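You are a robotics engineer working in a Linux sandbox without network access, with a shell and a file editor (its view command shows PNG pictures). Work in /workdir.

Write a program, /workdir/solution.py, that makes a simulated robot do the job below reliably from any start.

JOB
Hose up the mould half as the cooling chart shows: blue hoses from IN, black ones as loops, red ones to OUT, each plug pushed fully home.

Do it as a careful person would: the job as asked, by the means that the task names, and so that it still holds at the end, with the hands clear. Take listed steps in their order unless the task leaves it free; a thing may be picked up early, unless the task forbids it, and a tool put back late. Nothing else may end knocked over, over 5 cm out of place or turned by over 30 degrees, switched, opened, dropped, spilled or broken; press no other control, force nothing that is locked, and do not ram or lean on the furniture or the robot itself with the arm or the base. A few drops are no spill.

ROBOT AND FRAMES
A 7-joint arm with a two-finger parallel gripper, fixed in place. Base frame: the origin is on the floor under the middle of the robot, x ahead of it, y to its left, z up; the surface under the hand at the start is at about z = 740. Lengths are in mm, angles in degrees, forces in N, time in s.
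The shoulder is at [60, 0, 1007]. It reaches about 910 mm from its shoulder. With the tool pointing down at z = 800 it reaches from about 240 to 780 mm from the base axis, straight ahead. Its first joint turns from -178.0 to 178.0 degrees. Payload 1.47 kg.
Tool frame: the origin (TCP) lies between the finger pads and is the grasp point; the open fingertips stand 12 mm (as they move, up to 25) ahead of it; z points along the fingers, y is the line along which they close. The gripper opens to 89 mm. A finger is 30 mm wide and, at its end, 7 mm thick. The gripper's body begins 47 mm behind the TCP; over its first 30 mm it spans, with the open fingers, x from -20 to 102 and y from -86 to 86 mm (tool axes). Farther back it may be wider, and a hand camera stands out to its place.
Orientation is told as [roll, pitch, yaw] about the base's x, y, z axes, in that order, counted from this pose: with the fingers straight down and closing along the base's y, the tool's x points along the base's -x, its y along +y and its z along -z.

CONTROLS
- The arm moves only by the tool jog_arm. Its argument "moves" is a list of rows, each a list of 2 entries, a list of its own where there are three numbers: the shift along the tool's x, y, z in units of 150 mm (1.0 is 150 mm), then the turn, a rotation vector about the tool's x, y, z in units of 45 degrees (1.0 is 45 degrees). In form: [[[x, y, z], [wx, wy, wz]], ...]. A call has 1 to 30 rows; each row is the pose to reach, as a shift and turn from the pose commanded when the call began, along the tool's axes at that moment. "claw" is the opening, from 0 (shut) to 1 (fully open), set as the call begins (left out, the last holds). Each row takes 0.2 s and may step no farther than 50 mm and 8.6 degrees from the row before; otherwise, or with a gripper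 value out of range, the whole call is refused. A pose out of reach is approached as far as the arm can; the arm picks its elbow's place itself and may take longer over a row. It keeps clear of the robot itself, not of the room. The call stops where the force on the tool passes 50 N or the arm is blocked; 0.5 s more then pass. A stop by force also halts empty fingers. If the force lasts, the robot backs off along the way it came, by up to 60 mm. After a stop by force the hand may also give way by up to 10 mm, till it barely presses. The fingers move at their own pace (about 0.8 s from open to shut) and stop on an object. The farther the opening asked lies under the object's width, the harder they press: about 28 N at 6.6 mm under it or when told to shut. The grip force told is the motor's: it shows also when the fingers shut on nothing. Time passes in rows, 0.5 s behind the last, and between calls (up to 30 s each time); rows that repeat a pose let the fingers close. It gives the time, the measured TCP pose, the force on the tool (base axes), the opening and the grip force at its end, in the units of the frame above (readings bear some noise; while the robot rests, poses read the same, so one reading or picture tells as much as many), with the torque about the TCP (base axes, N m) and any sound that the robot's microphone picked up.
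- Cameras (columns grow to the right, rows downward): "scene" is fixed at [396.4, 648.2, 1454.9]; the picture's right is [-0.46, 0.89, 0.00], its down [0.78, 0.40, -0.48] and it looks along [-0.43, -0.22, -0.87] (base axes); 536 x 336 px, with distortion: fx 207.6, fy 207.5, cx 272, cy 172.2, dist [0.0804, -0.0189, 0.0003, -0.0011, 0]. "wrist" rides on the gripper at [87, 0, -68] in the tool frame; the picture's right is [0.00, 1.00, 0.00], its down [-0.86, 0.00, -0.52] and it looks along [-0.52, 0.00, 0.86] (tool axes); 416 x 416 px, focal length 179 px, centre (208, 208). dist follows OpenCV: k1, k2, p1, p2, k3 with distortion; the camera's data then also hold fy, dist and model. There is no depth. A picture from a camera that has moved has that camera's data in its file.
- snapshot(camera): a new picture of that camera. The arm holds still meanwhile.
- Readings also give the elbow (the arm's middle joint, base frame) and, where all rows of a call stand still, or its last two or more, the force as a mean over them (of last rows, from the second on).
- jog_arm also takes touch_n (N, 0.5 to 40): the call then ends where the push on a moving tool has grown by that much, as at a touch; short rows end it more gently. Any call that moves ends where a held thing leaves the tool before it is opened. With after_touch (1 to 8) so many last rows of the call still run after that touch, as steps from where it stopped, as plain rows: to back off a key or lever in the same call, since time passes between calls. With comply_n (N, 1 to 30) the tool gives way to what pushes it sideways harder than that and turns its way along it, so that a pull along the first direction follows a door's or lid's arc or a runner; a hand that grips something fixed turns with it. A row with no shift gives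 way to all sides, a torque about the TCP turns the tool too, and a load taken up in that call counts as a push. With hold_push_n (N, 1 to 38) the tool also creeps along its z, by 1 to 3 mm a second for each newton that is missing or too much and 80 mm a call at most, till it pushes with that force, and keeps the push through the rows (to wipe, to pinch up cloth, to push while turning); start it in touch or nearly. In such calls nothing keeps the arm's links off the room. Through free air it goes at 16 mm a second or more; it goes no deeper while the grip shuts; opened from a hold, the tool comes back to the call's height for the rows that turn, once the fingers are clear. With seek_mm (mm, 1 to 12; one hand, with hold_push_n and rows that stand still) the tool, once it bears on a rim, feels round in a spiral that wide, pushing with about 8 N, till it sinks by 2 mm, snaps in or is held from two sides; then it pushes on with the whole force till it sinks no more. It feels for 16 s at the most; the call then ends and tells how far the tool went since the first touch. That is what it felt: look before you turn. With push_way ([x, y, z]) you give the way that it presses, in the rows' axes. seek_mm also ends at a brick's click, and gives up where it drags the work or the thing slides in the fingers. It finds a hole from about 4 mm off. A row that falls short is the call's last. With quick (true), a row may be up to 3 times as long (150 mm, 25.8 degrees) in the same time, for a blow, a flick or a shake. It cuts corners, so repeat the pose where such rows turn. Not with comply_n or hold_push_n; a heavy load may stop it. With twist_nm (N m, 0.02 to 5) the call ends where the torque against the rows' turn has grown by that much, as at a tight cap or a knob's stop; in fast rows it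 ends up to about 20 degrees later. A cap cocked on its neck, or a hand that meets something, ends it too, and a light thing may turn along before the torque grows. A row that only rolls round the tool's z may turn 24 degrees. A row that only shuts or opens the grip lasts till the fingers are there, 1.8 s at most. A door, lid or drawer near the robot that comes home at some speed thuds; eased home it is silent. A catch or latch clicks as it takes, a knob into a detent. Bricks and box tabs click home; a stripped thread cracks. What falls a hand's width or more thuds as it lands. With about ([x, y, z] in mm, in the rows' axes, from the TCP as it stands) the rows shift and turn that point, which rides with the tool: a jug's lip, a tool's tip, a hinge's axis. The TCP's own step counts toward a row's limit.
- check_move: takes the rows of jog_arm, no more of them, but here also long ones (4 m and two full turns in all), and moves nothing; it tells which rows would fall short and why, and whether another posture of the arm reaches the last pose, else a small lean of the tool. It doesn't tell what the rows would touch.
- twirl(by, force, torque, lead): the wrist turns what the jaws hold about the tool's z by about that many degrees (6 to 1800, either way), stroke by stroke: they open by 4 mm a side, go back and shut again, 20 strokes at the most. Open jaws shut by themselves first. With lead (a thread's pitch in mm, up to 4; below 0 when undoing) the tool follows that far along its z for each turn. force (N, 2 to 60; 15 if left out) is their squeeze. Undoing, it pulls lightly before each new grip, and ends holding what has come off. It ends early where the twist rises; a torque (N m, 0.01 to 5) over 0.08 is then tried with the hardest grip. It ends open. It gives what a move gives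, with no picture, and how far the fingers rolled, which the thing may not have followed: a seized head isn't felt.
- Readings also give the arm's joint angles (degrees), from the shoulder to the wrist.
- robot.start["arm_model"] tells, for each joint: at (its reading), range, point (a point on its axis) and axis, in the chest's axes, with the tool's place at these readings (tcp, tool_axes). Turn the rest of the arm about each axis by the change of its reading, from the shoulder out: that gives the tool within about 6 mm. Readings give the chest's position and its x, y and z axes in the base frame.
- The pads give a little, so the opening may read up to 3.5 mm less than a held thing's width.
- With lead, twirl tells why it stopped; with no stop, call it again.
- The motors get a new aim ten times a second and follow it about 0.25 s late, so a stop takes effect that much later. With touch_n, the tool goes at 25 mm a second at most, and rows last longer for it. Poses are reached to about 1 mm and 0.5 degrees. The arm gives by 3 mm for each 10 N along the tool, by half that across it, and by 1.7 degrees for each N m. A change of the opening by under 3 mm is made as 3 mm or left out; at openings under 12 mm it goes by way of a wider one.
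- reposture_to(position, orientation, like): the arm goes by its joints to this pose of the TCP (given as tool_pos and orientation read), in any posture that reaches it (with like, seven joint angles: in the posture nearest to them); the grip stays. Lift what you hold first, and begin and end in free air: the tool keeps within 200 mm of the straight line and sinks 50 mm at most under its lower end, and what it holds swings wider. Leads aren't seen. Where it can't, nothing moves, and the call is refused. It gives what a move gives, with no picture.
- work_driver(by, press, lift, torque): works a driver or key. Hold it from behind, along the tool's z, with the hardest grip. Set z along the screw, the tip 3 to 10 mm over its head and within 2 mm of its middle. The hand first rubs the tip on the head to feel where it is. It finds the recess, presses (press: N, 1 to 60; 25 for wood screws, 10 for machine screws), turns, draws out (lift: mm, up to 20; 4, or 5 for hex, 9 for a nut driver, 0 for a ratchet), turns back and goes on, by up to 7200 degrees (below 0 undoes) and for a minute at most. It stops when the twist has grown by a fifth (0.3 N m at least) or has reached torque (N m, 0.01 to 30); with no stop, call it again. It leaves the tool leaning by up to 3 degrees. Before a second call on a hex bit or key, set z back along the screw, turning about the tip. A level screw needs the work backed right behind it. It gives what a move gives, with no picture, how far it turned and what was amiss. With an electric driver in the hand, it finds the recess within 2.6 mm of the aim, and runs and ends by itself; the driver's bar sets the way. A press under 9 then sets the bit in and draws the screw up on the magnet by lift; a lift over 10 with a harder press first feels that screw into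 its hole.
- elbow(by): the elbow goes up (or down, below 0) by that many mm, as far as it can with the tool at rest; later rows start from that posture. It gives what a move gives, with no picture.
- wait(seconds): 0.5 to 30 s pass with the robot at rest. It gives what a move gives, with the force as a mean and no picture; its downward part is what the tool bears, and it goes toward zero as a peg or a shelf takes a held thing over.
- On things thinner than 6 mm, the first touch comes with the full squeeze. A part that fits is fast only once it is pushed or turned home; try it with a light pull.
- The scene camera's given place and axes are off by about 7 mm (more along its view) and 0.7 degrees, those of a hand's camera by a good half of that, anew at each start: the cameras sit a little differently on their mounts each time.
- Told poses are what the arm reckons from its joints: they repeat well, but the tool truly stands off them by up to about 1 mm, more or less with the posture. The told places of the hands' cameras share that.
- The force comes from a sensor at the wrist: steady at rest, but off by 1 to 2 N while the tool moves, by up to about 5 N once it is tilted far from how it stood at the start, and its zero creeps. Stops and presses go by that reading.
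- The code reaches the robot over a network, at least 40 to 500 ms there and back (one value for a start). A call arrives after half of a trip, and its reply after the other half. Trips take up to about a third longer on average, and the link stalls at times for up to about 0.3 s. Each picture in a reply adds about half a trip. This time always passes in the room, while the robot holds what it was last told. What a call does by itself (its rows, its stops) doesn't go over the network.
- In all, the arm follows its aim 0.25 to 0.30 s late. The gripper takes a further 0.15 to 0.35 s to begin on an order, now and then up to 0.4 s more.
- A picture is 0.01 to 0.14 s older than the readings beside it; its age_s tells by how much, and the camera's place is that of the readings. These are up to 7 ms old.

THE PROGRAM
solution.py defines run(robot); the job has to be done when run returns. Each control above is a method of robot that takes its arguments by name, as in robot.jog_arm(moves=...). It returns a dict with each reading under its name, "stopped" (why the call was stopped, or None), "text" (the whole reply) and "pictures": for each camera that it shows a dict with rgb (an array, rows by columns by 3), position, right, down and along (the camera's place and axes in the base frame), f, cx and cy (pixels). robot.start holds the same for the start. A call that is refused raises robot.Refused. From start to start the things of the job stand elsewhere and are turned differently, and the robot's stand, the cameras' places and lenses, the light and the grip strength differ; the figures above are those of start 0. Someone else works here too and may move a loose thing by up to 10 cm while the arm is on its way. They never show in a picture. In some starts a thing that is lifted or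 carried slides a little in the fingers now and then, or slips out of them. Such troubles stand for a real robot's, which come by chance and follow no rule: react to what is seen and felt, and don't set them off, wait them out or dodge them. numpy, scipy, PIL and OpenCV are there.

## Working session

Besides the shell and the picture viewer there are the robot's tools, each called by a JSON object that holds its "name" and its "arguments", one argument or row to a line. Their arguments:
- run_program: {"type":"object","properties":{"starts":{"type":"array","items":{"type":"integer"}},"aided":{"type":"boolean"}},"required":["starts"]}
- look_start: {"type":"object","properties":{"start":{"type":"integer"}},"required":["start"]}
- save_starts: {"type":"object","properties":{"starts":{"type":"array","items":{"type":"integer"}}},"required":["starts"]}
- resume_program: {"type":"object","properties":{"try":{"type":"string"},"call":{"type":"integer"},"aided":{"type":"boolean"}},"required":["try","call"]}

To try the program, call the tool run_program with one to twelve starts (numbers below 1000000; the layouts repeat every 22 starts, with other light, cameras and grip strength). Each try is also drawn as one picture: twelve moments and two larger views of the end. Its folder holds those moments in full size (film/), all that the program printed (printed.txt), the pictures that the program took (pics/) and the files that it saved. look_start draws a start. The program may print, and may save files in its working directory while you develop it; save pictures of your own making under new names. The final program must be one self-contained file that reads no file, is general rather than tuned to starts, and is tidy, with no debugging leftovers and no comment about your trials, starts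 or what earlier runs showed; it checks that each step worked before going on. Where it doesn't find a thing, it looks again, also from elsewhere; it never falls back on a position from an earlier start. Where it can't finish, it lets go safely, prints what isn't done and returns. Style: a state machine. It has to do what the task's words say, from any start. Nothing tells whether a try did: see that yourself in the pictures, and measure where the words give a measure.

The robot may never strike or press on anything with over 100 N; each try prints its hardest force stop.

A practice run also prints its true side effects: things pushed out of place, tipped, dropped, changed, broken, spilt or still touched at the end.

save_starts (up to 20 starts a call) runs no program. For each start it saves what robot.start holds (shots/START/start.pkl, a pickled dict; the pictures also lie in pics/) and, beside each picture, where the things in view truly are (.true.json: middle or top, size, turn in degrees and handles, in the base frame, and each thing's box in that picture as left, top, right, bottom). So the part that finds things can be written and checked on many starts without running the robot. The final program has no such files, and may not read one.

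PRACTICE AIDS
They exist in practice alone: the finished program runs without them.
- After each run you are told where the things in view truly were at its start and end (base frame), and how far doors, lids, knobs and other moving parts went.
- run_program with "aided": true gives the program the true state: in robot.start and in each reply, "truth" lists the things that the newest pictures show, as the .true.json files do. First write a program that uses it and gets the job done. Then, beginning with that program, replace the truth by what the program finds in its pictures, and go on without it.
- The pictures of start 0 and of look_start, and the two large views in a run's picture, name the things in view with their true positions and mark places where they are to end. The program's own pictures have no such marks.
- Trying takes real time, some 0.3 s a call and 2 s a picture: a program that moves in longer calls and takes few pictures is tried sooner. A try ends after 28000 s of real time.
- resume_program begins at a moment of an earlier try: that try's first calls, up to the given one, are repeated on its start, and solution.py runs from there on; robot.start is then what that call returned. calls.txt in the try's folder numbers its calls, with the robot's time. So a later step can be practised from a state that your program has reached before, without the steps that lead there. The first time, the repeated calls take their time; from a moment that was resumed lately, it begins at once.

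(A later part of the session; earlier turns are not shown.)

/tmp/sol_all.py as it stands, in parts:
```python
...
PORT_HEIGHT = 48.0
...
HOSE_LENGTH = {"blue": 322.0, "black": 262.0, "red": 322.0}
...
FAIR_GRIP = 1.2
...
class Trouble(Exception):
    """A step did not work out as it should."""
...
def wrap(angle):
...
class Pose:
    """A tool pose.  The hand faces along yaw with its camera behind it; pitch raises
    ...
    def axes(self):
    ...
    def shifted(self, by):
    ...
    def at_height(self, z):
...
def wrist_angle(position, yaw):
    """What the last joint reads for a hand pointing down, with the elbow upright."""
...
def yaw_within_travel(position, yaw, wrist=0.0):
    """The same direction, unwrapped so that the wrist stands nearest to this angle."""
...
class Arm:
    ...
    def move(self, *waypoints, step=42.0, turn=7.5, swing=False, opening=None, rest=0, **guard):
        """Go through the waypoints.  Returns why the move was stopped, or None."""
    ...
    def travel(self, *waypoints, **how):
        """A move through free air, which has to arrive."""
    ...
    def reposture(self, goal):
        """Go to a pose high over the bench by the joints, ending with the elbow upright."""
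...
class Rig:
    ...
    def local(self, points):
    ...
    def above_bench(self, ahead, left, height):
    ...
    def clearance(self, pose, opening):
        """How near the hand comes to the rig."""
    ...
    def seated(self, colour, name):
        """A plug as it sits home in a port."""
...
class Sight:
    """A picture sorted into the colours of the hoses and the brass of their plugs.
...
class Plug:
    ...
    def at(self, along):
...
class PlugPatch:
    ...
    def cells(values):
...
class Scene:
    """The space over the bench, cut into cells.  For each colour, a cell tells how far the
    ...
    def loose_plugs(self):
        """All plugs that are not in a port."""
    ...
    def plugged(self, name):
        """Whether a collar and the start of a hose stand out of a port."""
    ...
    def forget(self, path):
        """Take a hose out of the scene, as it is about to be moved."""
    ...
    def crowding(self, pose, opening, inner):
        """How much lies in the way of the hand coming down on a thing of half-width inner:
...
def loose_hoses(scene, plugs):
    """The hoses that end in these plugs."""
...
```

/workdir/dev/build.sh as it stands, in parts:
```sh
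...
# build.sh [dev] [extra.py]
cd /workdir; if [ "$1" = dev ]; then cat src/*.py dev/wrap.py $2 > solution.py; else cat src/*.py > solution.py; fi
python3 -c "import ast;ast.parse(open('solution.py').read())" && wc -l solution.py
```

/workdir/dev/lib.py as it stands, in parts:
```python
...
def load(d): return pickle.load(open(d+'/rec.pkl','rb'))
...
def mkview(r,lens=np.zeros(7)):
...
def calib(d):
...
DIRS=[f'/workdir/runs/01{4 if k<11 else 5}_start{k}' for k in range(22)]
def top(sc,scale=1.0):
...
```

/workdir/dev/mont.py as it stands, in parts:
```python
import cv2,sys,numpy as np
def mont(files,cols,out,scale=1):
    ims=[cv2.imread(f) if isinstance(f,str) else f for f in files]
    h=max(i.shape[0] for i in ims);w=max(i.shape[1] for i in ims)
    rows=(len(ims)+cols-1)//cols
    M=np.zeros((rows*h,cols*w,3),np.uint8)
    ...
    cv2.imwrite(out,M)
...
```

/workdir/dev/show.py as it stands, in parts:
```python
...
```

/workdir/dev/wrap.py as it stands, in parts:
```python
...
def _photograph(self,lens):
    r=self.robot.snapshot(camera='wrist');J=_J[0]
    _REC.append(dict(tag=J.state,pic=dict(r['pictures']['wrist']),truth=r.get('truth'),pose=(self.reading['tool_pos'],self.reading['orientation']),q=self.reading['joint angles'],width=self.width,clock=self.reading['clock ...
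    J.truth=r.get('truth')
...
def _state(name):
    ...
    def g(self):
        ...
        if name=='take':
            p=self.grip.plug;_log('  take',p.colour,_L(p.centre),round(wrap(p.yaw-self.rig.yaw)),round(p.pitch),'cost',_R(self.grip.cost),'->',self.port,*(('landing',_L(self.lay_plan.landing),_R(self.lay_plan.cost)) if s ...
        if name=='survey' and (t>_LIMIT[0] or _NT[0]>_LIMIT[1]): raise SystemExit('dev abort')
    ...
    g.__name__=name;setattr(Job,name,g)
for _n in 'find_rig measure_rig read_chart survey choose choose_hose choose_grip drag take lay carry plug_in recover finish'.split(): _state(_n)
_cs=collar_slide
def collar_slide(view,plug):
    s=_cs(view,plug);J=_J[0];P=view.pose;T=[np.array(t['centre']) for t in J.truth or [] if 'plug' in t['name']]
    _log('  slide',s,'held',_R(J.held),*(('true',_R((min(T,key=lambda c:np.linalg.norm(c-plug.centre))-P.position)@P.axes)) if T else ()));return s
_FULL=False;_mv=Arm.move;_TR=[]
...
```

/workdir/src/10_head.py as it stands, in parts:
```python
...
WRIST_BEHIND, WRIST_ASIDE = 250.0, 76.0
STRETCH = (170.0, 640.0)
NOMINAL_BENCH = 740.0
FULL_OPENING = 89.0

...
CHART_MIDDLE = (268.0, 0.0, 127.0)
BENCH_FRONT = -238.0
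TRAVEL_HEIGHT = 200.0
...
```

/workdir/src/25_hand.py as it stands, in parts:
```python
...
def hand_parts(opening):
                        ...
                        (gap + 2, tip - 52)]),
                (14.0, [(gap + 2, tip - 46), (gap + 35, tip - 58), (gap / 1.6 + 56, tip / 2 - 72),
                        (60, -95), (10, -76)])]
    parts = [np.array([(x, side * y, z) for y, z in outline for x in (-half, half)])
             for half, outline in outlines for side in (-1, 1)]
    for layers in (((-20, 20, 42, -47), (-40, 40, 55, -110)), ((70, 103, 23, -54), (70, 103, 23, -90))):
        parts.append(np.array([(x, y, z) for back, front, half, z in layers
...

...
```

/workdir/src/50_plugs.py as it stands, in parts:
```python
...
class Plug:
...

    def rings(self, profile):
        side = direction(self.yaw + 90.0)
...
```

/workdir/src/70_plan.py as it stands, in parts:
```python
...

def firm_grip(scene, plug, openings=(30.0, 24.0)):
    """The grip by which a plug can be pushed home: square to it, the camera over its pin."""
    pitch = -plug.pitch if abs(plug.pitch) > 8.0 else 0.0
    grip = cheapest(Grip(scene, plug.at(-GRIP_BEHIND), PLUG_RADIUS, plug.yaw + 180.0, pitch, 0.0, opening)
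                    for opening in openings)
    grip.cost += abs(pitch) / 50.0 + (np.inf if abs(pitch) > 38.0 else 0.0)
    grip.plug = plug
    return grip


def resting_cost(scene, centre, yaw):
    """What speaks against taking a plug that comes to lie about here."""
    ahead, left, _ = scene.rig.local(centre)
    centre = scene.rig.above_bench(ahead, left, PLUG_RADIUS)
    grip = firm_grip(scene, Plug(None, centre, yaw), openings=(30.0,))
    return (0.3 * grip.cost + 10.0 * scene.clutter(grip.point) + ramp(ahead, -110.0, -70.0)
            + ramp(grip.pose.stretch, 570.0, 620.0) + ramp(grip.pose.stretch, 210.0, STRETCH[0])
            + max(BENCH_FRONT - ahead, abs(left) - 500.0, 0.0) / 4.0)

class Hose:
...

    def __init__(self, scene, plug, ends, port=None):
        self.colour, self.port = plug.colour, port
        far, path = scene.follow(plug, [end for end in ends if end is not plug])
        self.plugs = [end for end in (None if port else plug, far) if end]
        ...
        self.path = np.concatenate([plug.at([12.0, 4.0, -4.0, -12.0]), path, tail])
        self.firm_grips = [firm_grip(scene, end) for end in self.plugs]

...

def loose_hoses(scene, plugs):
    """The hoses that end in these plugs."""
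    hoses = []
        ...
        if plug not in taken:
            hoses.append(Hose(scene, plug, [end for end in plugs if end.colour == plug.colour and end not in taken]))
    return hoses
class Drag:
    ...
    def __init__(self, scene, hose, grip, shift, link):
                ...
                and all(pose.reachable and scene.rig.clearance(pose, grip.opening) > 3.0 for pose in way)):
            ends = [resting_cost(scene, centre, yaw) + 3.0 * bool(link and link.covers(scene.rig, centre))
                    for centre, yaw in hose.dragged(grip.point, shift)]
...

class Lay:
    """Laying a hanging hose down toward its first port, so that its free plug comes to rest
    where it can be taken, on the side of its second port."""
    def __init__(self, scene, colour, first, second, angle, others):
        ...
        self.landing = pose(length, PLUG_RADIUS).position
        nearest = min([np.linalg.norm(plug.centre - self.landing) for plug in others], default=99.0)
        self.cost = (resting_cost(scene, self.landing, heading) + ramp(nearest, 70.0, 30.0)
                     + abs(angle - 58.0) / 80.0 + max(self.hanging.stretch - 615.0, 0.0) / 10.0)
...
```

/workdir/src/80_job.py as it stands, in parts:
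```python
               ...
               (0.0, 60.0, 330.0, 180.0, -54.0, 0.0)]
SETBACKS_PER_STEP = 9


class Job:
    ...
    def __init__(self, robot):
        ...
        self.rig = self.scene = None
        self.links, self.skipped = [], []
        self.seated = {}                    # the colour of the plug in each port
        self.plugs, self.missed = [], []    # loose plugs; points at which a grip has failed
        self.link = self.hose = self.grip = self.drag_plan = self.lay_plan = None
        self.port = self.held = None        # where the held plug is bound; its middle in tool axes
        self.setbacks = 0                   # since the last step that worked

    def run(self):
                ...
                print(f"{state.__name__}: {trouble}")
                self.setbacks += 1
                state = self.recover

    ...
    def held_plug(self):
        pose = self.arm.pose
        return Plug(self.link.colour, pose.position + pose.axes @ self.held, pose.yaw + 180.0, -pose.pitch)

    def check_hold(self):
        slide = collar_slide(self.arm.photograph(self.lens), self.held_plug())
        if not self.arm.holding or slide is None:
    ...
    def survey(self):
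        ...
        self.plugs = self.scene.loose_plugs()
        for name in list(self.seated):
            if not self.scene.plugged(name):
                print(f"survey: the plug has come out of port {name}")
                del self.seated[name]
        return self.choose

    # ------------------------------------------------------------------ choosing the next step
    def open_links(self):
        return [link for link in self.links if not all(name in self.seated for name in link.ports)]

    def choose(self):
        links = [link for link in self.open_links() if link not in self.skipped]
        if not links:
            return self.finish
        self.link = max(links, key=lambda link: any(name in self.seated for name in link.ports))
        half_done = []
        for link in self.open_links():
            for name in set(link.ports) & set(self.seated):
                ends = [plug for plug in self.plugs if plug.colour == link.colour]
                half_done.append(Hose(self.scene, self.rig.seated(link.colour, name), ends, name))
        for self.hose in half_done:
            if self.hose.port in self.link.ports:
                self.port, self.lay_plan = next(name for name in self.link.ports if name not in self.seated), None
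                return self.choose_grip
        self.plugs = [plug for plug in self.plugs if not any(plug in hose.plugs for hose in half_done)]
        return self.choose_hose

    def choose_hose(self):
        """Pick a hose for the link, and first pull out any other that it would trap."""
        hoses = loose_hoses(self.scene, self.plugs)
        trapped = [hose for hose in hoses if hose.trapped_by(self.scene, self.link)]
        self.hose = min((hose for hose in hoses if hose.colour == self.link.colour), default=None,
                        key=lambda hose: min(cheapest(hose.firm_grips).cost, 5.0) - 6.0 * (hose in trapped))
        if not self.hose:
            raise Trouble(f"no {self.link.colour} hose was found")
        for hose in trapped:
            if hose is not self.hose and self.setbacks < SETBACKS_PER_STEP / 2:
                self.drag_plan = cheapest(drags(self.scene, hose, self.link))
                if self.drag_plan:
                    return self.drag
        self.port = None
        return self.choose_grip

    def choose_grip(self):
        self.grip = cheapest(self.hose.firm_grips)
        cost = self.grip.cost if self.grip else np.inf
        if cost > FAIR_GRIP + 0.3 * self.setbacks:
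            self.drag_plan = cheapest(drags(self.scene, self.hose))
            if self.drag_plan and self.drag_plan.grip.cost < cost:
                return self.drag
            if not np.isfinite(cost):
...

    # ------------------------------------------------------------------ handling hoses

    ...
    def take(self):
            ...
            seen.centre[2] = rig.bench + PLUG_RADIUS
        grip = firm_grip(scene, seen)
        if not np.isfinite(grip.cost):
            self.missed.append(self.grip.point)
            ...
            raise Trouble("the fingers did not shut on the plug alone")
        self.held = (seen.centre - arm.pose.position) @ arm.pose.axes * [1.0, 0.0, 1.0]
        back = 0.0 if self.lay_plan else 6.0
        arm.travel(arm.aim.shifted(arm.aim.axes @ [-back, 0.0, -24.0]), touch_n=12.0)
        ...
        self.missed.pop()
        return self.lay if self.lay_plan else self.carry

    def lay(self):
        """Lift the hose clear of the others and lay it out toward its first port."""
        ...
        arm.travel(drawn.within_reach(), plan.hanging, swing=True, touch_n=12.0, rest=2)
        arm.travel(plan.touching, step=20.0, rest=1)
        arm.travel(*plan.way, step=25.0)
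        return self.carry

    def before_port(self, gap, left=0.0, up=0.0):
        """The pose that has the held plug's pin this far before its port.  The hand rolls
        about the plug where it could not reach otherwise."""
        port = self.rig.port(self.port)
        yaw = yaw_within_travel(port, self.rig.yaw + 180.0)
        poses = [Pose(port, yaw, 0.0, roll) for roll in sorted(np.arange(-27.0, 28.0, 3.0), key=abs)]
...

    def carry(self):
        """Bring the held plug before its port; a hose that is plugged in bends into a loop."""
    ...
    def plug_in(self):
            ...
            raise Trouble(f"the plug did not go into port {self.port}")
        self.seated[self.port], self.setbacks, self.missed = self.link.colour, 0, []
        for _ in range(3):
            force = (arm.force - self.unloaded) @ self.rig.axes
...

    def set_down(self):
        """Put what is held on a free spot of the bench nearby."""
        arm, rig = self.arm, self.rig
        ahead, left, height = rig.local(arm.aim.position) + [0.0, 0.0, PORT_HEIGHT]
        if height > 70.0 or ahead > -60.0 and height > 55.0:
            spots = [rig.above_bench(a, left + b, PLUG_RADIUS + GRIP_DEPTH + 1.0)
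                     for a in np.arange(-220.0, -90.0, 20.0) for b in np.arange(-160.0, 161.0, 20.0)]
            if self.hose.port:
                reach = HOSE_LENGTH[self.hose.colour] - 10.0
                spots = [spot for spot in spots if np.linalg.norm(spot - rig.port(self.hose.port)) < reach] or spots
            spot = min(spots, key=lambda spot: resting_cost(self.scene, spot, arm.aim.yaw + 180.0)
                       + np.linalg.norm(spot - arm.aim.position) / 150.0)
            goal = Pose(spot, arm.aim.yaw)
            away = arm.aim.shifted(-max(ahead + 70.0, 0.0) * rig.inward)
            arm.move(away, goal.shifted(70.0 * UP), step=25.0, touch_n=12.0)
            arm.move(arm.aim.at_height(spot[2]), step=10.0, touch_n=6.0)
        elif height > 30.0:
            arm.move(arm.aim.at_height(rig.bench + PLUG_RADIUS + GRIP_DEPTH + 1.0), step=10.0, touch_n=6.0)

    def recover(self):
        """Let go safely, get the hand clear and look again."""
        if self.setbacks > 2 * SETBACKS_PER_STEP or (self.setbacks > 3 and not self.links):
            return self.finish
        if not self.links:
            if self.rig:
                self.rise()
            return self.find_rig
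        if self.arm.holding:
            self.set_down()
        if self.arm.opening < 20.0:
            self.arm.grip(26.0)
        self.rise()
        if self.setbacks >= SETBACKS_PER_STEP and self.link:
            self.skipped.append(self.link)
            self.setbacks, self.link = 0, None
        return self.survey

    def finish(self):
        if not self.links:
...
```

View /workdir/dev/b.png

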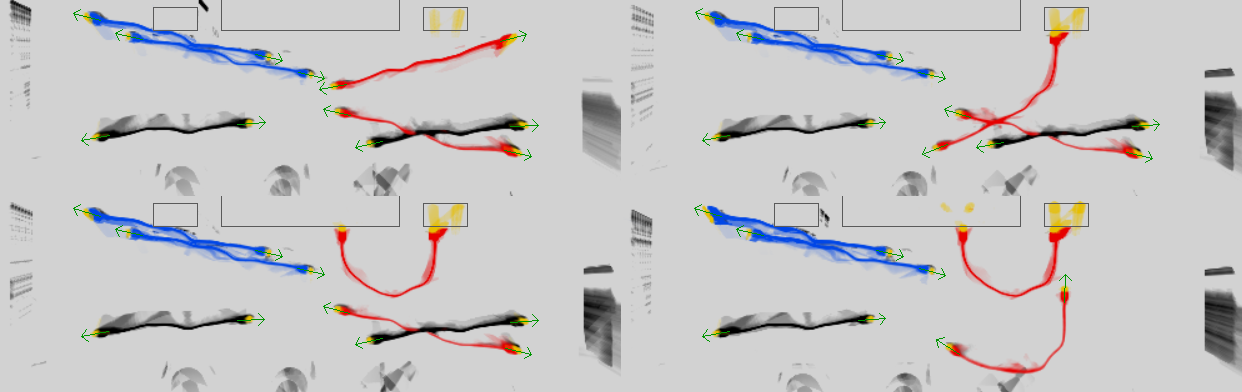

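```bash
cd /workdir && cat dev/t_plan.py; cat > dev/t_cross.py <<'EOF'
import sys,time; sys.path.insert(0,'/workdir/dev')
from lib import *
IM=[]
for k in map(int,sys.argv[1:]):
    d=DIRS[k];R=load(d);rig,lens=calib(d)
    sc=Scene([Sight(mkview(r,lens),rig) for r in R if r['tag']=='survey'],rig);P=sc.loose_plugs();H=loose_hoses(sc,P)
    I,px=top(sc,1.0);out=[]
    for a,b in itertools.combinations(H,2):
        D=np.linalg.norm(a.path[:,None,:2]-b.path[None,:,:2],axis=2)
        if D.min()<7:
            i,j=np.unravel_index(D.argmin(),D.shape);out.append((a.colour,b.colour,rig.local(a.path[i])[:2].round().astype(int).tolist(),round(a.path[i,2]-b.path[j,2],1),int((D.min(1)<7).sum())))
            cv2.circle(I,px(a.path[i]).tolist(),6,(0,160,0),1)
    print(k,len(P),out)
    cv2.putText(I,str(k),(5,40),0,.6,(0,0,0),1);IM.append(I[25:])
    pickle.dump([(h.colour,rig.local(h.path)) for h in H],open(f'/workdir/dev/paths{k}.pkl','wb'))
mont(IM,3,f'/workdir/dev/c{sys.argv[1]}.png')
EOF
(python3 dev/t_cross.py 0 1 2 3 4 5 6 7 8 9 10 > /tmp/a.txt &  python3 dev/t_cross.py 11 12 13 14 15 16 17 18 19 20 21 > /tmp/b.txt; wait); cat /tmp/a.txt /tmp/b.txt
```

```text
import sys,time; sys.path.insert(0,'/workdir/dev')
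from lib import *
IM=[]
def rect(I,px,g,col):
    for s in (-1,1):
        P=g.pose.position+np.array([(x,s*y,25) for x,y in ((-15,g.opening/2),(15,g.opening/2),(15,g.opening/2+7),(-15,g.opening/2+7))])@g.pose.axes.T
        cv2.polylines(I,[px(P)],True,col,1)
for k in map(int,sys.argv[1:]):
    d=DIRS[k];R=load(d);rig,lens=calib(d);sc=Scene([Sight(mkview(r,lens),rig) for r in R if r['tag']=='survey'],rig);P=sc.loose_plugs()
    I,px=top(sc,1.25);out=[]
    for c in HOSE_LENGTH:
        Q=[p for p in P if p.colour==c];H=[]
        for p in Q:
            if not any(p in h.plugs for h in H): H.append(Hose(sc,p,Q))
        for h in H:
            G=[firm_grip(sc,p) for p in h.plugs];g=cheapest(G);s=c[:3]+str([round(float(x.cost),1) for x in G])
            if g.cost<1.2: rect(I,px,g,(0,140,0))
            else:
                t=time.time();D=cheapest(drags(sc,h,sorted(h.rough_grips(sc),key=lambda g:g.cost)[:3]))
                if D is None: s+=' NONE'
                else:
                    s+=f' drag {D.grip.cost:.1f} {D.cost:.1f} o{D.grip.opening:.0f} p{D.grip.pose.pitch:.0f} r{D.grip.pose.roll:.0f}';rect(I,px,D.grip,(200,0,200))
                    cv2.arrowedLine(I,px(D.grip.point).tolist(),px(D.grip.point+D.shift).tolist(),(200,0,200),1)
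            out.append(s)
    L=cheapest(lays(sc,Link('blue','IN A','1'),[p for p in P if p.colour=='blue']));cv2.circle(I,px(L.landing).tolist(),5,(0,120,255),2)
    print(k,len(P),*out,'lay',L.port,round(L.cost,1))
    cv2.putText(I,str(k),(5,45),0,.6,(0,0,0),2);IM.append(I[25:])
if len(IM)%2: IM.append(IM[0]*0)
cv2.imwrite(f'dev/s{sys.argv[1]}.png',np.vstack([np.hstack(IM[i:i+2]) for i in range(0,len(IM),2)]))
0 12 [('blue', 'blue', [-54, 148], np.float64(-5.8), 8)]
1 12 []
2 12 []
3 12 []
4 12 [('blue', 'blue', [-16, 296], np.float64(-6.8), 3)]
5 12 []
6 12 []
7 12 [('red', 'black', [-205, -213], np.float64(-2.2), 5)]
8 12 []
9 12 []
10 12 []
11 12 [('black', 'blue', [-213, 263], np.float64(0.0), 8)]
12 12 []
13 12 [('red', 'red', [-92, -126], np.float64(7.7), 2)]
14 12 []
15 12 [('red', 'red', [-55, -200], np.float64(-5.8), 14), ('blue', 'black', [-153, 174], np.float64(-5.8), 3)]
16 12 [('red', 'red', [-95, -235], np.float64(-5.8), 3)]
17 12 []
18 12 [('blue', 'black', [-188, 277], np.float64(5.8), 2)]
19 12 []
20 12 [('blue', 'blue', [-25, 267], np.float64(3.9), 4), ('red', 'black', [-194, -50], np.float64(-2.4), 3)]
21 12 [('blue', 'black', [-171, 167], np.float64(-5.8), 3)]
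```

View /workdir/dev/c0.png

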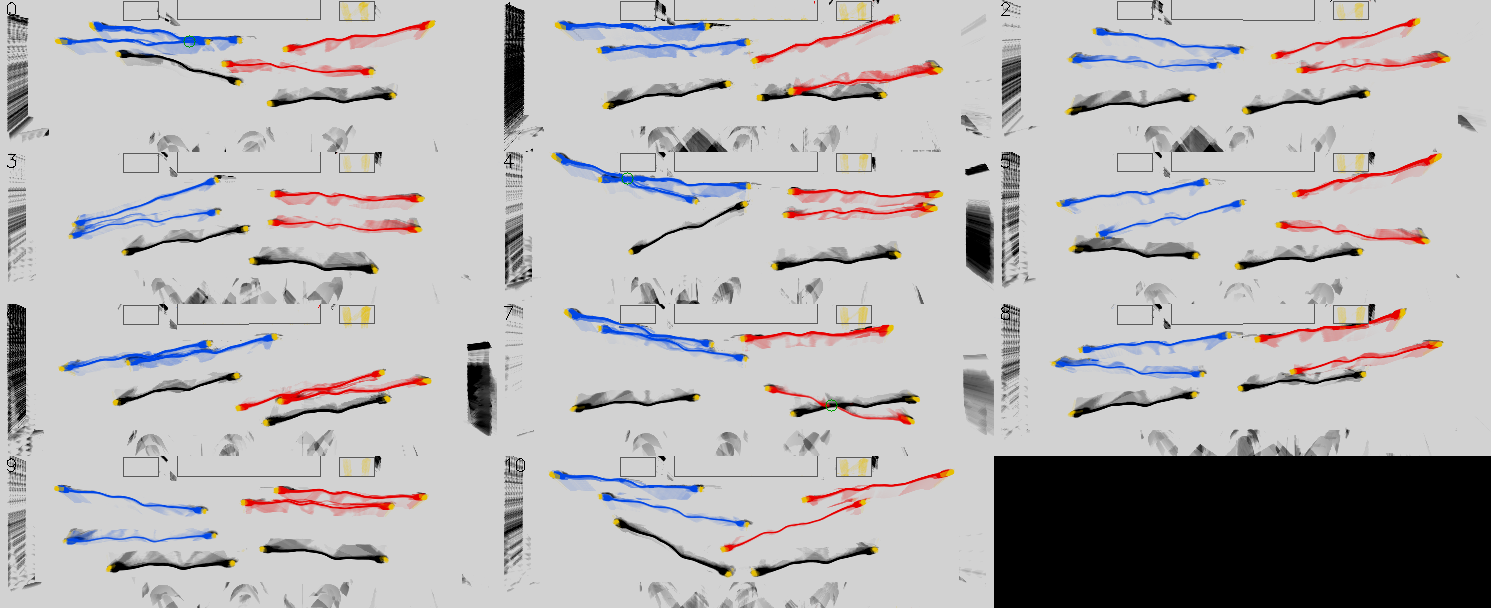

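View /workdir/dev/c11.png

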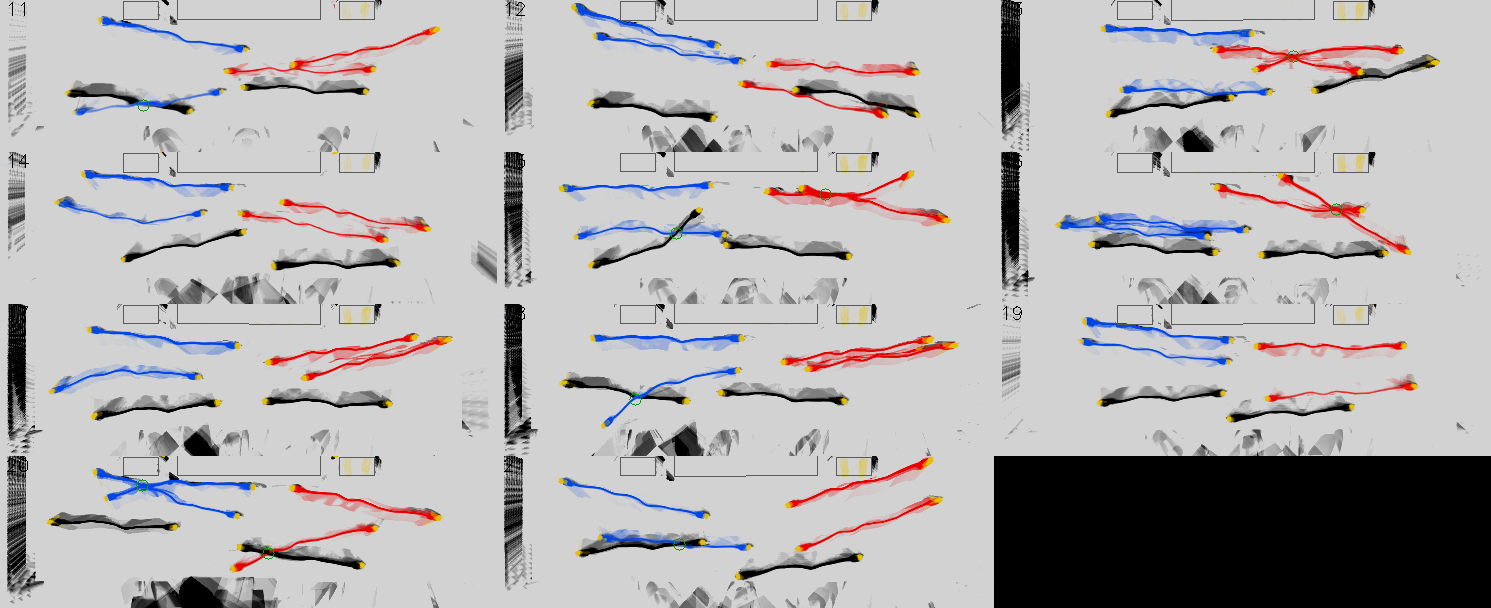

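```bash
cd /workdir && python3 - <<'EOF'
import cv2,sys
sys.path.insert(0,'dev')
from mont import mont
I=[cv2.imread(f'runs/017_start7/film/{n}') for n in ('09_267s.png','10_337s.png','11_394s.png')]
print(I[0].shape)
mont(I,3,'dev/b.png')
EOF
python3 dev/show.py 017_start7 59 62 63; grep -n "" runs/017_start7/calls.txt | sed -n '175,215p' | cut -c1-150
```

```text
(400, 640, 3)
175:175 278.8 s jog_arm
176:176 279.8 s jog_arm
177:177 281.8 s jog_arm
178:178 283.4 s jog_arm
179:179 285.6 s jog_arm
180:180 287.1 s reposture_to
181:181 287.1 s snapshot
182:182 288.6 s reposture_to
183:183 288.7 s snapshot
184:184 290.9 s reposture_to
185:185 291.0 s snapshot
186:186 292.8 s reposture_to
187:187 292.9 s snapshot
188:188 295.6 s reposture_to
189:189 295.7 s snapshot
190:190 298.4 s reposture_to
191:191 298.5 s snapshot
192:192 301.0 s reposture_to
193:193 301.0 s snapshot
194:194 307.1 s reposture_to
195:195 308.1 s jog_arm
196:196 308.2 s snapshot
197:197 309.7 s jog_arm
198:198 309.8 s snapshot
199:199 311.2 s jog_arm
200:200 311.3 s snapshot
201:201 313.2 s jog_arm
202:202 314.1 s jog_arm
203:203 316.3 s jog_arm
204:204 318.1 s jog_arm
205:205 319.7 s jog_arm
206:206 320.9 s jog_arm
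207:207 321.9 s jog_arm
208:208 322.0 s snapshot
209:209 337.1 s jog_arm
210:210 337.9 s jog_arm
211:211 339.5 s jog_arm
212:212 344.1 s jog_arm
213:213 347.4 s jog_arm
214:214 347.5 s snapshot
215:215 350.1 s jog_arm
```

View /workdir/dev/b.png

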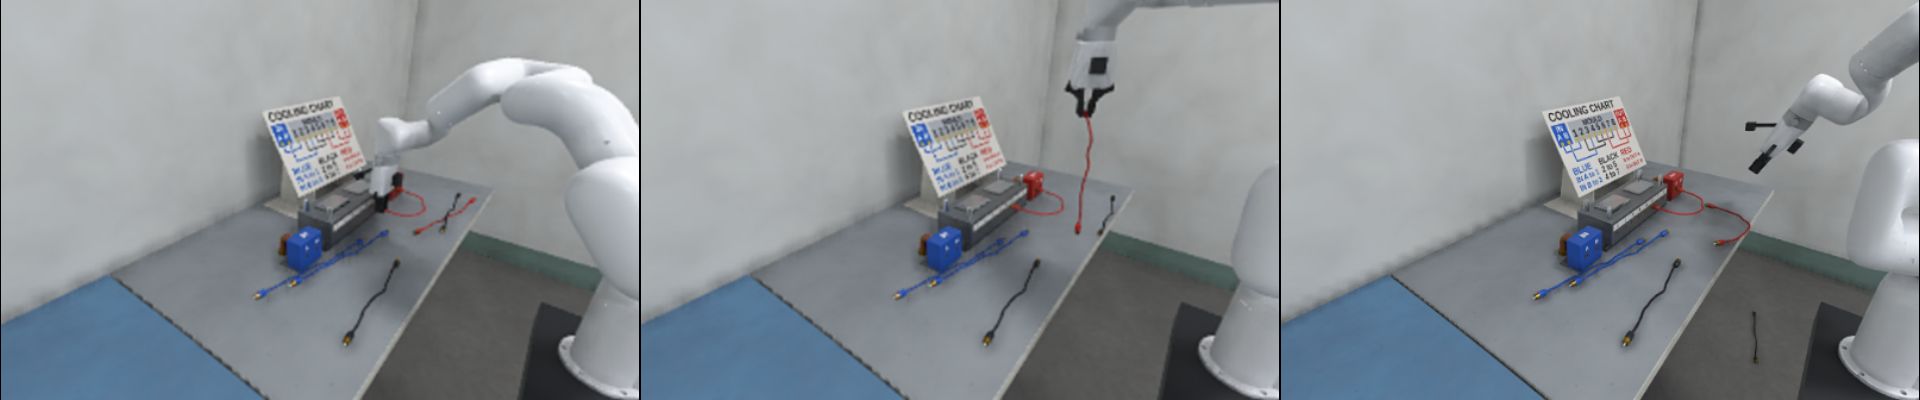

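View /workdir/dev/a.png

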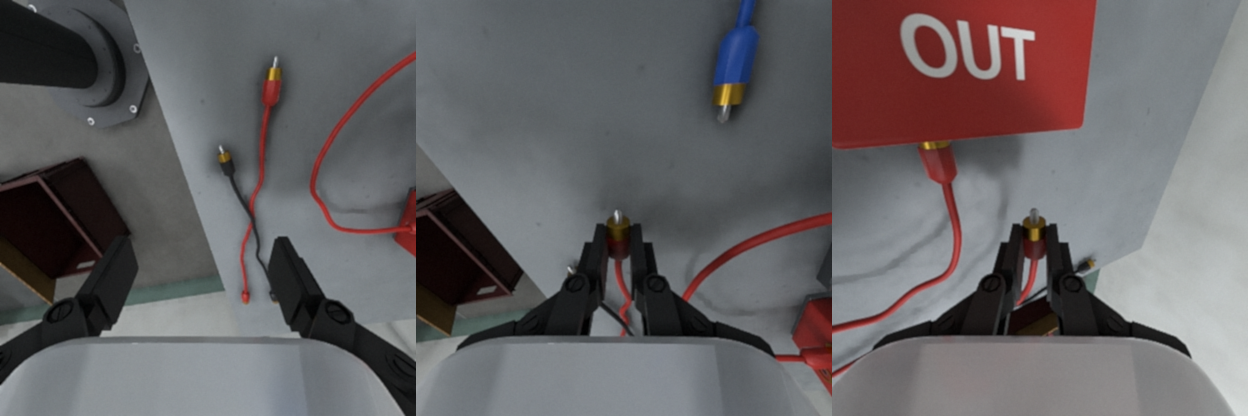

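```bash
cd /workdir
python3 - <<'EOF'
import re
def sub(f,a,b):
    s=open(f).read();assert s.count(a)==1,(f,a,s.count(a));open(f,'w').write(s.replace(a,b))
H='src/25_hand.py'
sub(H,"""                (14.0, [(gap + 2, tip - 46), (gap + 35, tip - 58), (gap / 1.6 + 56, tip / 2 - 72),
                        (60, -95), (10, -76)])]""","""                (14.0, [(gap + 2, tip - 46), (gap / 1.6 + 54, tip - 63), (gap / 1.6 + 56, tip / 2 - 72),
                        (60, -95), (10, -76)])]""")
sub(H,"""    for layers in (((-20, 20, 42, -47), (-40, 40, 55, -110)), ((70, 103, 23, -54), (70, 103, 23, -90))):""",
"""    for layers in (((-20, 20, 42, -47), (-24, 28, 49, -55), (-40, 40, 55, -110)),
                   ((70, 103, 23, -54), (70, 103, 23, -90))):""")
P='src/70_plan.py'
sub(P,'''def firm_grip(scene, plug, openings=(30.0, 24.0)):
    """The grip by which a plug can be pushed home: square to it, the camera over its pin."""
    pitch = -plug.pitch if abs(plug.pitch) > 8.0 else 0.0
    grip = cheapest(Grip(scene, plug.at(-GRIP_BEHIND), PLUG_RADIUS, plug.yaw + 180.0, pitch, 0.0, opening)
                    for opening in openings)
    grip.cost += abs(pitch) / 50.0 + (np.inf if abs(pitch) > 38.0 else 0.0)
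    grip.plug = plug
    return grip


def resting_cost(scene, centre, yaw):
    """What speaks against taking a plug that comes to lie about here."""
    ahead, left, _ = scene.rig.local(centre)
    centre = scene.rig.above_bench(ahead, left, PLUG_RADIUS)
    grip = firm_grip(scene, Plug(None, centre, yaw), openings=(30.0,))
''','''def port_pose(rig, name, held):
    """The pose that has a held plug, given in tool axes, with its pin at the mouth of a
    port.  The hand rolls about the plug where it could not reach otherwise."""
    port, most = rig.port(name), 12.0 + held.pitch / 3.0
    yaw, poses = yaw_within_travel(port, rig.yaw + 180.0), []
    for roll in sorted(np.linspace(-most, most, 9), key=abs):
        x, y, z = Rotation.from_euler("yx", [held.pitch, roll], degrees=True).as_euler("xyz", degrees=True)
        pose = Pose(port, yaw + z, -y, x)
        poses.append(pose.shifted(-pose.axes @ held.at(PLUG_HALF)))
    return min(poses, key=lambda pose: max(pose.stretch, PUSHING_STRETCH))


def lean_needed(rig, names):
    """How far the hand must lean back over the hose to push a plug into any of these ports."""
    for lean in (0.0, 6.0, 9.0, 12.0, 15.0, 20.0):
        held = Plug(None, GRIP_BEHIND * direction(0.0, lean) + GRIP_DEPTH * UP, 0.0, lean)
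        if all(port_pose(rig, name, held).stretch <= PUSHING_STRETCH for name in names):
            break
    return lean


def firm_grip(scene, plug, lean, openings=(30.0, 24.0)):
    """The grip by which a plug can be pushed home: on its body, the camera over its pin."""
    slope = plug.pitch if abs(plug.pitch) > 8.0 else 0.0
    grip = cheapest(Grip(scene, plug.at(-GRIP_BEHIND), PLUG_RADIUS, plug.yaw + 180.0, -slope - lean, 0.0, opening)
                    for opening in openings)
    grip.cost += abs(slope) / 50.0 + (np.inf if abs(slope + lean) > 38.0 else 0.0)
    grip.plug = plug
    return grip


def resting_cost(scene, centre, yaw, lean=0.0):
    """What speaks against taking a plug that comes to lie about here."""
    ahead, left, _ = scene.rig.local(centre)
    centre = scene.rig.above_bench(ahead, left, PLUG_RADIUS)
    grip = firm_grip(scene, Plug(None, centre, yaw), lean, openings=(30.0,))
''')
sub(P,'''    def __init__(self, scene, plug, ends, port=None):
        self.colour, self.port = plug.colour, port
''','''    def __init__(self, scene, plug, ends, lean, port=None):
        self.colour, self.lean, self.port = plug.colour, lean, port
''')
sub(P,"[firm_grip(scene, end) for end in self.plugs]","[firm_grip(scene, end, lean) for end in self.plugs]")
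sub(P,'''def loose_hoses(scene, plugs):
    """The hoses that end in these plugs."""''','''def loose_hoses(scene, plugs, lean):
    """The hoses that end in these plugs."""''')
sub(P,'''            hoses.append(Hose(scene, plug, [end for end in plugs if end.colour == plug.colour and end not in taken]))''',
'''            ends = [end for end in plugs if end.colour == plug.colour and end not in taken]
            hoses.append(Hose(scene, plug, ends, lean))''')
sub(P,"ends = [resting_cost(scene, centre, yaw) + 3.0","ends = [resting_cost(scene, centre, yaw, hose.lean) + 3.0")
sub(P,'''class Lay:
''','''def pull_out(scene, hose, grip, others):
    """Poses that draw a gripped hose lengthwise from under any others that it crosses."""
    path = hose.path if grip.plug is hose.plugs[0] else hose.path[::-1]
    crossed = [k for other in others for k, point in enumerate(path)
               if np.linalg.norm((other.path - point)[:, :2], axis=1).min() < 8.0]
    if not crossed:
        return []
    rig, first = scene.rig, min(crossed)
    length, bearing = 8.0 * (len(path) - first) + 15.0, compass(path[0] - path[max(first, 6)])
    ways = []
    for turn in sorted(np.arange(-48.0, 49.0, 8.0), key=abs):
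        way = []
        for out in np.arange(30.0, length + 30.0, 30.0):
            pose = grip.pose.shifted(out * direction(bearing + turn))
            pose = pose.at_height(rig.bench + 55.0 + 70.0 * ramp(out + 8.0 * first, 100.0, 300.0))
            ahead, left, _ = rig.local(pose.position)
            if (not pose.reachable or ahead < BENCH_FRONT or abs(left) > BENCH_SIDE
                    or abs(wrist_angle(pose.position, pose.yaw)) > 172.0
                    or rig.clearance(pose, 2.0 * PLUG_RADIUS) < 8.0
                    or scene.crowding(pose, 2.0 * PLUG_RADIUS, PLUG_RADIUS) > 0.15):
                break
            way.append(pose)
        ways.append((len(way) - abs(turn) / 20.0, way))
    return max(ways, key=lambda way: way[0])[1]


class Lay:
''')
sub(P,"max(BENCH_FRONT - ahead, abs(left) - 500.0, 0.0)","max(BENCH_FRONT - ahead, abs(left) - BENCH_SIDE, 0.0)")
sub('src/10_head.py',"BENCH_FRONT = -238.0","BENCH_FRONT, BENCH_SIDE = -238.0, 500.0")
sub('src/10_head.py',"STRETCH = (170.0, 640.0)\n","STRETCH = (170.0, 640.0)\nPUSHING_STRETCH = 612.0\n")
EOF
cat > /tmp/t1.py <<'EOF'
import sys; sys.path.insert(0,'/workdir/dev')
from lib import *
for k in range(22):
    rig,lens=calib(DIRS[k]);o=[]
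    for n in ('IN A','IN B','OUT A','OUT B'):
        lean=lean_needed(rig,[n]);held=Plug(None,GRIP_BEHIND*direction(0,lean)+GRIP_DEPTH*UP,0,lean);p=port_pose(rig,n,held)
        ax=rig.axes.T@p.axes@held.axis;assert abs(ax[0]-1)<1e-6
        o.append(f'{n} l{lean:.0f} r{p.roll:.0f} s{p.stretch:.0f}/{p.shifted(30*rig.inward).stretch:.0f} c{rig.clearance(p.shifted(10*rig.inward),17.):.1f}')
    if k in(0,4,6,7) or any(' l0 r0' not in x.replace('-0','0') for x in o): print(k,rig.local(SHOULDER).round()[:2],*o,sep=' | ')
EOF
python3 /tmp/t1.py
```

```text
0 | [-632.   42.] | IN A l0 r0 s577/604 c5.0 | IN B l0 r0 s562/590 c5.0 | OUT A l0 r0 s594/621 c5.0 | OUT B l0 r3 s606/633 c5.0
4 | [-581.  142.] | IN A l0 r0 s497/526 c5.0 | IN B l0 r0 s487/517 c5.0 | OUT A l0 r0 s601/626 c5.0 | OUT B l0 r6 s609/633 c5.0
6 | [-633.  142.] | IN A l0 r0 s547/576 c5.0 | IN B l0 r0 s538/568 c5.0 | OUT A l6 r4 s612/637 c4.3 | OUT B l6 r14 s609/634 c4.3
7 | [-615.  184.] | IN A l0 r0 s521/550 c5.0 | IN B l0 r0 s514/544 c5.0 | OUT A l6 r7 s612/636 c4.3 | OUT B l9 r15 s606/630 c4.0
```

```bash
cd /workdir && python3 - <<'EOF'
def sub(f,a,b):
    s=open(f).read();assert s.count(a)==1,(f,a,s.count(a));open(f,'w').write(s.replace(a,b))
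J='src/80_job.py'
sub(J,"SETBACKS_PER_STEP = 9\n","SETBACKS_PER_STEP, MOST_SURVEYS = 7, 60\n")
sub(J,'''        self.links, self.skipped = [], []
        self.seated = {}                    # the colour of the plug in each port
        self.plugs, self.missed = [], []    # loose plugs; points at which a grip has failed
        self.link = self.hose = self.grip = self.drag_plan = self.lay_plan = None
        self.port = self.held = None        # where the held plug is bound; its middle in tool axes
        self.setbacks = 0                   # since the last step that worked
''','''        self.links, self.put_off = [], []
        self.snapped, self.seated = set(), set()    # ports: a plug was heard to go in; is seen in
        self.plugs, self.unmoved = [], []           # loose plugs: now; before the last hose was laid
        self.missed = []                            # points at which a grip has failed
        self.link = self.hose = self.grip = self.drag_plan = self.lay_plan = None
        self.hoses, self.pull = [], []
        self.port = self.held = None                # where the held plug is bound; it, in tool axes
        self.far_end = self.unloaded = None         # the held hose's other end; force before a push
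        self.setbacks = 0                           # since the last step that worked
        self.surveys = 0
''')
sub(J,'''        pose = self.arm.pose
        return Plug(self.link.colour, pose.position + pose.axes @ self.held, pose.yaw + 180.0, -pose.pitch)
''','''        pose = self.arm.pose
        axis = pose.axes @ self.held.axis
        return Plug(self.held.colour, pose.position + pose.axes @ self.held.centre,
                    compass(axis), np.degrees(np.arcsin(axis[2])))
''')
sub(J,'''        for name in list(self.seated):
            if not self.scene.plugged(name):
                print(f"survey: the plug has come out of port {name}")
                del self.seated[name]
        return self.choose
''','''        self.seated = {name for name in self.snapped if self.scene.plugged(name)}
        for name in self.snapped - self.seated:
            print(f"survey: no plug is seen in port {name}")
        self.surveys += 1
        return self.choose
''')
s=open(J).read()
a=s.index("    def choose(self):");b=s.index("    # ------------------------------------------------------------------ handling hoses")
s=s[:a]+'''    def choose(self):
        """Pick the link to work on.  One that will not succeed is put off till after the others."""
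        if self.setbacks >= SETBACKS_PER_STEP:
            self.put_off.append(self.link)
            self.setbacks, self.missed = 0, []
        links = [link for link in self.open_links() if self.put_off.count(link) < 2]
        if not links or self.surveys > MOST_SURVEYS:
            return self.finish
        self.link = min(links, key=lambda link: (self.put_off.count(link), self.seated.isdisjoint(link.ports)))
        ports = [name for name in self.link.ports if name not in self.seated]
        lean = lean_needed(self.rig, ports)
        moved = [plug for plug in self.plugs if self.setbacks or not any(map(plug.same_as, self.unmoved))]
        half_done = [Hose(self.scene, self.rig.seated(link.colour, name), moved, lean, name)
                     for link in self.open_links() for name in self.seated.intersection(link.ports)]
        for self.hose in half_done:
            if self.hose.port in self.link.ports:
                self.port, self.lay_plan, self.pull = ports[0], None, []
                return self.choose_grip
        loose = [plug for plug in self.plugs if not any(plug in hose.plugs for hose in half_done)]
        self.hoses = loose_hoses(self.scene, loose, lean)
        return self.choose_hose

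    def choose_hose(self):
        """Pick a hose for the link, and first pull out any other that it would trap."""
        trapped = [hose for hose in self.hoses if hose.trapped_by(self.scene, self.link)]
        self.hose = min((hose for hose in self.hoses if hose.colour == self.link.colour), default=None,
                        key=lambda hose: min(cheapest(hose.firm_grips).cost, 5.0) - 6.0 * (hose in trapped))
        if not self.hose:
            raise Trouble(f"no {self.link.colour} hose was found")
        for hose in trapped:
            if hose is not self.hose and self.setbacks < SETBACKS_PER_STEP / 2:
                self.drag_plan = cheapest(drags(self.scene, hose, self.link))
                if self.drag_plan:
                    self.hose = hose
                    return self.drag
        return self.choose_grip

    def choose_grip(self):
        """Plan to take a plug of the hose, or else to drag the hose to where that can be done."""
        hose = self.hose
        self.grip = cheapest(hose.firm_grips)
        cost = self.grip.cost if self.grip else np.inf
        if cost > FAIR_GRIP + 0.3 * self.setbacks:
            self.drag_plan = cheapest(drags(self.scene, hose))
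            if self.drag_plan and self.drag_plan.grip.cost < cost:
                return self.drag
            if not np.isfinite(cost):
                raise Trouble(f"the {hose.colour} hose lies where the hand cannot get at it")
        if not hose.port:
            self.scene.forget(hose.path)
            others = [other for other in self.hoses if other is not hose]
            self.pull = pull_out(self.scene, hose, self.grip, others)
            self.lay_plan = cheapest(lays(self.scene, self.link, others))
            self.port, self.unmoved = self.lay_plan.port, self.plugs
        return self.take

'''+s[b:]
open(J,'w').write(s)
sub(J,'''        self.setbacks += 1
        arm.reposture(self.over(plan.grip.pose))''','''        self.setbacks, self.far_end = self.setbacks + 1, None
        arm.reposture(self.over(plan.grip.pose))''')
sub(J,"grip = firm_grip(scene, seen)\n","grip = firm_grip(scene, seen, self.hose.lean)\n")
sub(J,'''        self.held = (seen.centre - arm.pose.position) @ arm.pose.axes * [1.0, 0.0, 1.0]
''','''        centre = (seen.centre - arm.pose.position) @ arm.pose.axes * [1.0, 0.0, 1.0]
        self.held = Plug(plug.colour, centre, 0.0, self.hose.lean)
        self.far_end = max(self.hose.path[[0, -1]], key=lambda end: np.linalg.norm(end - plug.centre))
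''')
sub(J,'''        return self.lay if self.lay_plan else self.carry

    def lay(self):''','''        return self.pull_free if self.pull else self.lay if self.lay_plan else self.carry

    def pull_free(self):
        """Draw the hose from under the others, so that it does not lift them."""
        self.arm.travel(*self.pull, touch_n=12.0)
        if not self.arm.holding:
            raise Trouble("the plug was lost")
        return self.lay

    def lay(self):''')
sub(J,'''        arm.travel(plan.touching, step=20.0, rest=1)
''','''        self.far_end = plan.landing
        arm.travel(plan.touching, step=20.0, rest=1)
''')
s=open(J).read()
a=s.index("    def before_port(self");b=s.index("    def carry(self):")
s=s[:a]+'''    def before_port(self, gap, left=0.0, up=0.0):
        """The pose that has the held plug's pin this far before its port."""
        return port_pose(self.rig, self.port, self.held).shifted(self.rig.axes @ [-gap, left, up])

'''+s[b:]
a=s.index("    def set_down(self");b=s.index("    def finish(self):")
s=s[:a]+'''    def set_down(self):
        """Put what is held on a free spot of the bench nearby, with its hose drawn out
        rather than pushed along."""
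        arm, rig = self.arm, self.rig
        ahead, left, height = rig.local(arm.aim.position) + [0.0, 0.0, PORT_HEIGHT]
        low = PLUG_RADIUS + GRIP_DEPTH + 2.0
        if self.far_end is not None and (height > 70.0 or ahead > -60.0 and height > 55.0):
            length = HOSE_LENGTH[self.hose.colour]
            goals = []
            for a, b in itertools.product(np.arange(-210.0, -90.0, 25.0), np.arange(-250.0, 251.0, 25.0)):
                spot = rig.above_bench(a, left + b, low)
                span, way = np.linalg.norm(spot - self.far_end), compass(spot - self.far_end)
                yaw = arm.aim.yaw + np.clip(wrap(way + 180.0 - arm.aim.yaw), -60.0, 60.0)
                strain = span - length + 10.0 if self.hose.port else 0.3 * (length - span)
                goal = Pose(spot, yaw, -self.held.pitch)
                if goal.reachable and abs(wrist_angle(spot, yaw)) < 170.0:
                    goals.append((resting_cost(self.scene, spot, yaw + 180.0, self.held.pitch) + max(strain, 0.0) / 20.0
                                  + np.linalg.norm((spot - arm.aim.position)[:2]) / 250.0, goal))
            goal = min(goals, key=lambda goal: goal[0])[1]
            away = arm.aim.shifted(-max(ahead + 70.0, 0.0) * rig.inward)
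            arm.move(away, goal.shifted(70.0 * UP), step=25.0, touch_n=12.0)
        if rig.local(arm.aim.position)[2] + PORT_HEIGHT > low + 1.0:
            arm.move(arm.aim.at_height(rig.bench + low), step=10.0, touch_n=6.0)

    def recover(self):
        """Let go safely, get the hand clear and look again."""
        if self.setbacks > (2 * SETBACKS_PER_STEP if self.links else 4):
            return self.finish
        if self.arm.holding:
            self.set_down()
        if self.arm.opening < 20.0:
            self.arm.grip(26.0)
        if self.rig:
            self.rise()
        return self.survey if self.links else self.find_rig

'''+s[b:]
open(J,'w').write(s)
sub(J,"        self.seated[self.port], self.setbacks, self.missed = self.link.colour, 0, []\n","        self.snapped.add(self.port)\n        self.setbacks, self.missed = 0, []\n")
sub(J,"if not all(name in self.seated for name in link.ports)]","if not self.seated.issuperset(link.ports)]")
P='src/70_plan.py'
sub(P,'''            ends = [end for end in plugs if end.colour == plug.colour and end not in taken]
            hoses.append(Hose(scene, plug, ends, lean))''','''            hoses.append(Hose(scene, plug, [end for end in plugs if end not in taken], lean))''')
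sub(P,"[end for end in ends if end is not plug])","[end for end in ends if end.colour == plug.colour and end is not plug])")
sub(P,'''        nearest = min([np.linalg.norm(plug.centre - self.landing) for plug in others], default=99.0)
''','''        nearest = min([np.linalg.norm(plug.centre - self.landing) for hose in others for plug in hose.plugs
                       if hose.colour == colour], default=99.0)
''')
sub('src/50_plugs.py','''    def rings(self, profile):''','''    def same_as(self, other):
        return np.linalg.norm(self.at([-15.0, 15.0]) - other.at([-15.0, 15.0]), axis=1).max() < 6.0

    def rings(self, profile):''')
W='dev/wrap.py'
sub(W,"held=J.held))","held=J.held and (J.held.centre,J.held.pitch)))")
sub(W,"'held',_R(J.held),","'held',_R(J.held.centre[::2]),")
sub(W,"drag take lay carry","drag take pull_free lay carry")
sub(W,"if self.lay_plan else ()))","if self.lay_plan else ()),'lean',self.hose.lean,*(('pull',_L(self.pull[-1].position)) if self.pull else ()))")
EOF
cat > dev/t_plan2.py <<'EOF'
import sys,time; sys.path.insert(0,'/workdir/dev')
from lib import *
IM=[]
for k in map(int,sys.argv[1:]):
    d=DIRS[k];R=load(d);rig,lens=calib(d);S=[Sight(mkview(r,lens),rig) for r in R if r['tag']=='survey'];sc=Scene(S,rig);P=sc.loose_plugs()
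    I,px=top(sc,1.0);out=[];H=loose_hoses(sc,P,0.);keep=sc.cells['any'].copy()
    for h in H:
        g=cheapest(h.firm_grips);s=h.colour[:3]+str([round(float(x.cost),1) for x in h.firm_grips])
        if g.cost<1.2:
            sc.forget(h.path);W=pull_out(sc,h,g,[o for o in H if o is not h]);sc.cells['any']=keep.copy()
            cv2.circle(I,px(g.point).tolist(),5,(0,140,0),1)
            if W: cv2.arrowedLine(I,px(g.point).tolist(),px(W[-1].position).tolist(),(0,140,0),1);s+=f' pull{30*len(W)}'
        else:
            D=cheapest(drags(sc,h))
            if D is None: s+=' NONE'
            else:
                s+=f' drag {D.grip.cost:.1f} {D.cost:.1f} o{D.grip.opening:.0f} p{D.grip.pose.pitch:.0f} r{D.grip.pose.roll:.0f}'
                cv2.arrowedLine(I,px(D.grip.point).tolist(),px(D.grip.point+D.shift).tolist(),(200,0,200),1)
        if ' ' in s.split(']')[1]: out.append(s)
    print(k,*out,sep=' | ')
    cv2.putText(I,str(k),(5,40),0,.6,(0,0,0),1);IM.append(I[25:])
mont(IM,3,f'/workdir/dev/c{sys.argv[1]}.png')
EOF
(python3 dev/t_plan2.py 0 1 2 3 4 5 6 7 8 9 10 > /tmp/a.txt &  python3 dev/t_plan2.py 11 12 13 14 15 16 17 18 19 20 21 > /tmp/b.txt; wait); cat /tmp/a.txt /tmp/b.txt
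```

```text
0 | blu[1.0, inf] pull150
1
2
3 | blu[inf, 2.9] drag 0.6 1.0 o20 p0 r0
4 | red[inf, inf] drag 1.2 1.9 o26 p0 r-17 | blu[1.9, 1.0] pull240 | blu[4.0, inf] drag 2.1 2.6 o26 p15 r9
5 | red[inf, inf] drag 1.0 1.7 o26 p0 r-17
6 | red[inf, 4.6] drag 0.8 1.9 o20 p0 r0 | blu[inf, 5.5] drag 1.7 2.8 o20 p0 r0 | blu[inf, 0.0] pull30
7 | red[inf, inf] NONE | red[inf, 0.1] pull270 | bla[0.2, inf] pull270
8 | red[1.6, inf] drag 0.9 1.8 o20 p0 r0
9
10 | red[inf, inf] drag 1.0 1.5 o26 p0 r-9 | blu[inf, inf] drag 0.9 1.5 o26 p15 r0
11 | red[inf, 1.6] drag 0.5 1.2 o20 p0 r0 | bla[0.1, 0.1] pull60 | blu[0.0, 0.3] pull270
12 | blu[2.9, inf] drag 0.7 1.2 o26 p0 r9
13 | red[0.8, 0.1] pull330 | blu[inf, inf] drag 1.3 1.7 o26 p-15 r0 | red[5.4, 2.1] drag 0.7 1.2 o20 p0 r0
14
15 | red[1.3, inf] drag 0.6 1.3 o20 p0 r0 | blu[1.1, 0.0] pull90 | bla[0.3, 0.1] pull300
16 | red[2.3, inf] drag 0.8 1.5 o20 p0 r0 | red[0.2, inf] pull90
17
18 | blu[0.0, 0.7] pull180 | bla[0.2, 0.9] pull240
19 | blu[inf, inf] drag 0.9 1.6 o26 p-15 r0
20 | blu[inf, 0.0] pull210 | red[inf, 0.0] pull150 | blu[0.2, 0.7] pull180 | bla[1.1, 0.2] pull120
21 | blu[0.0, 4.0] pull240 | bla[0.2, 0.5] pull90
```

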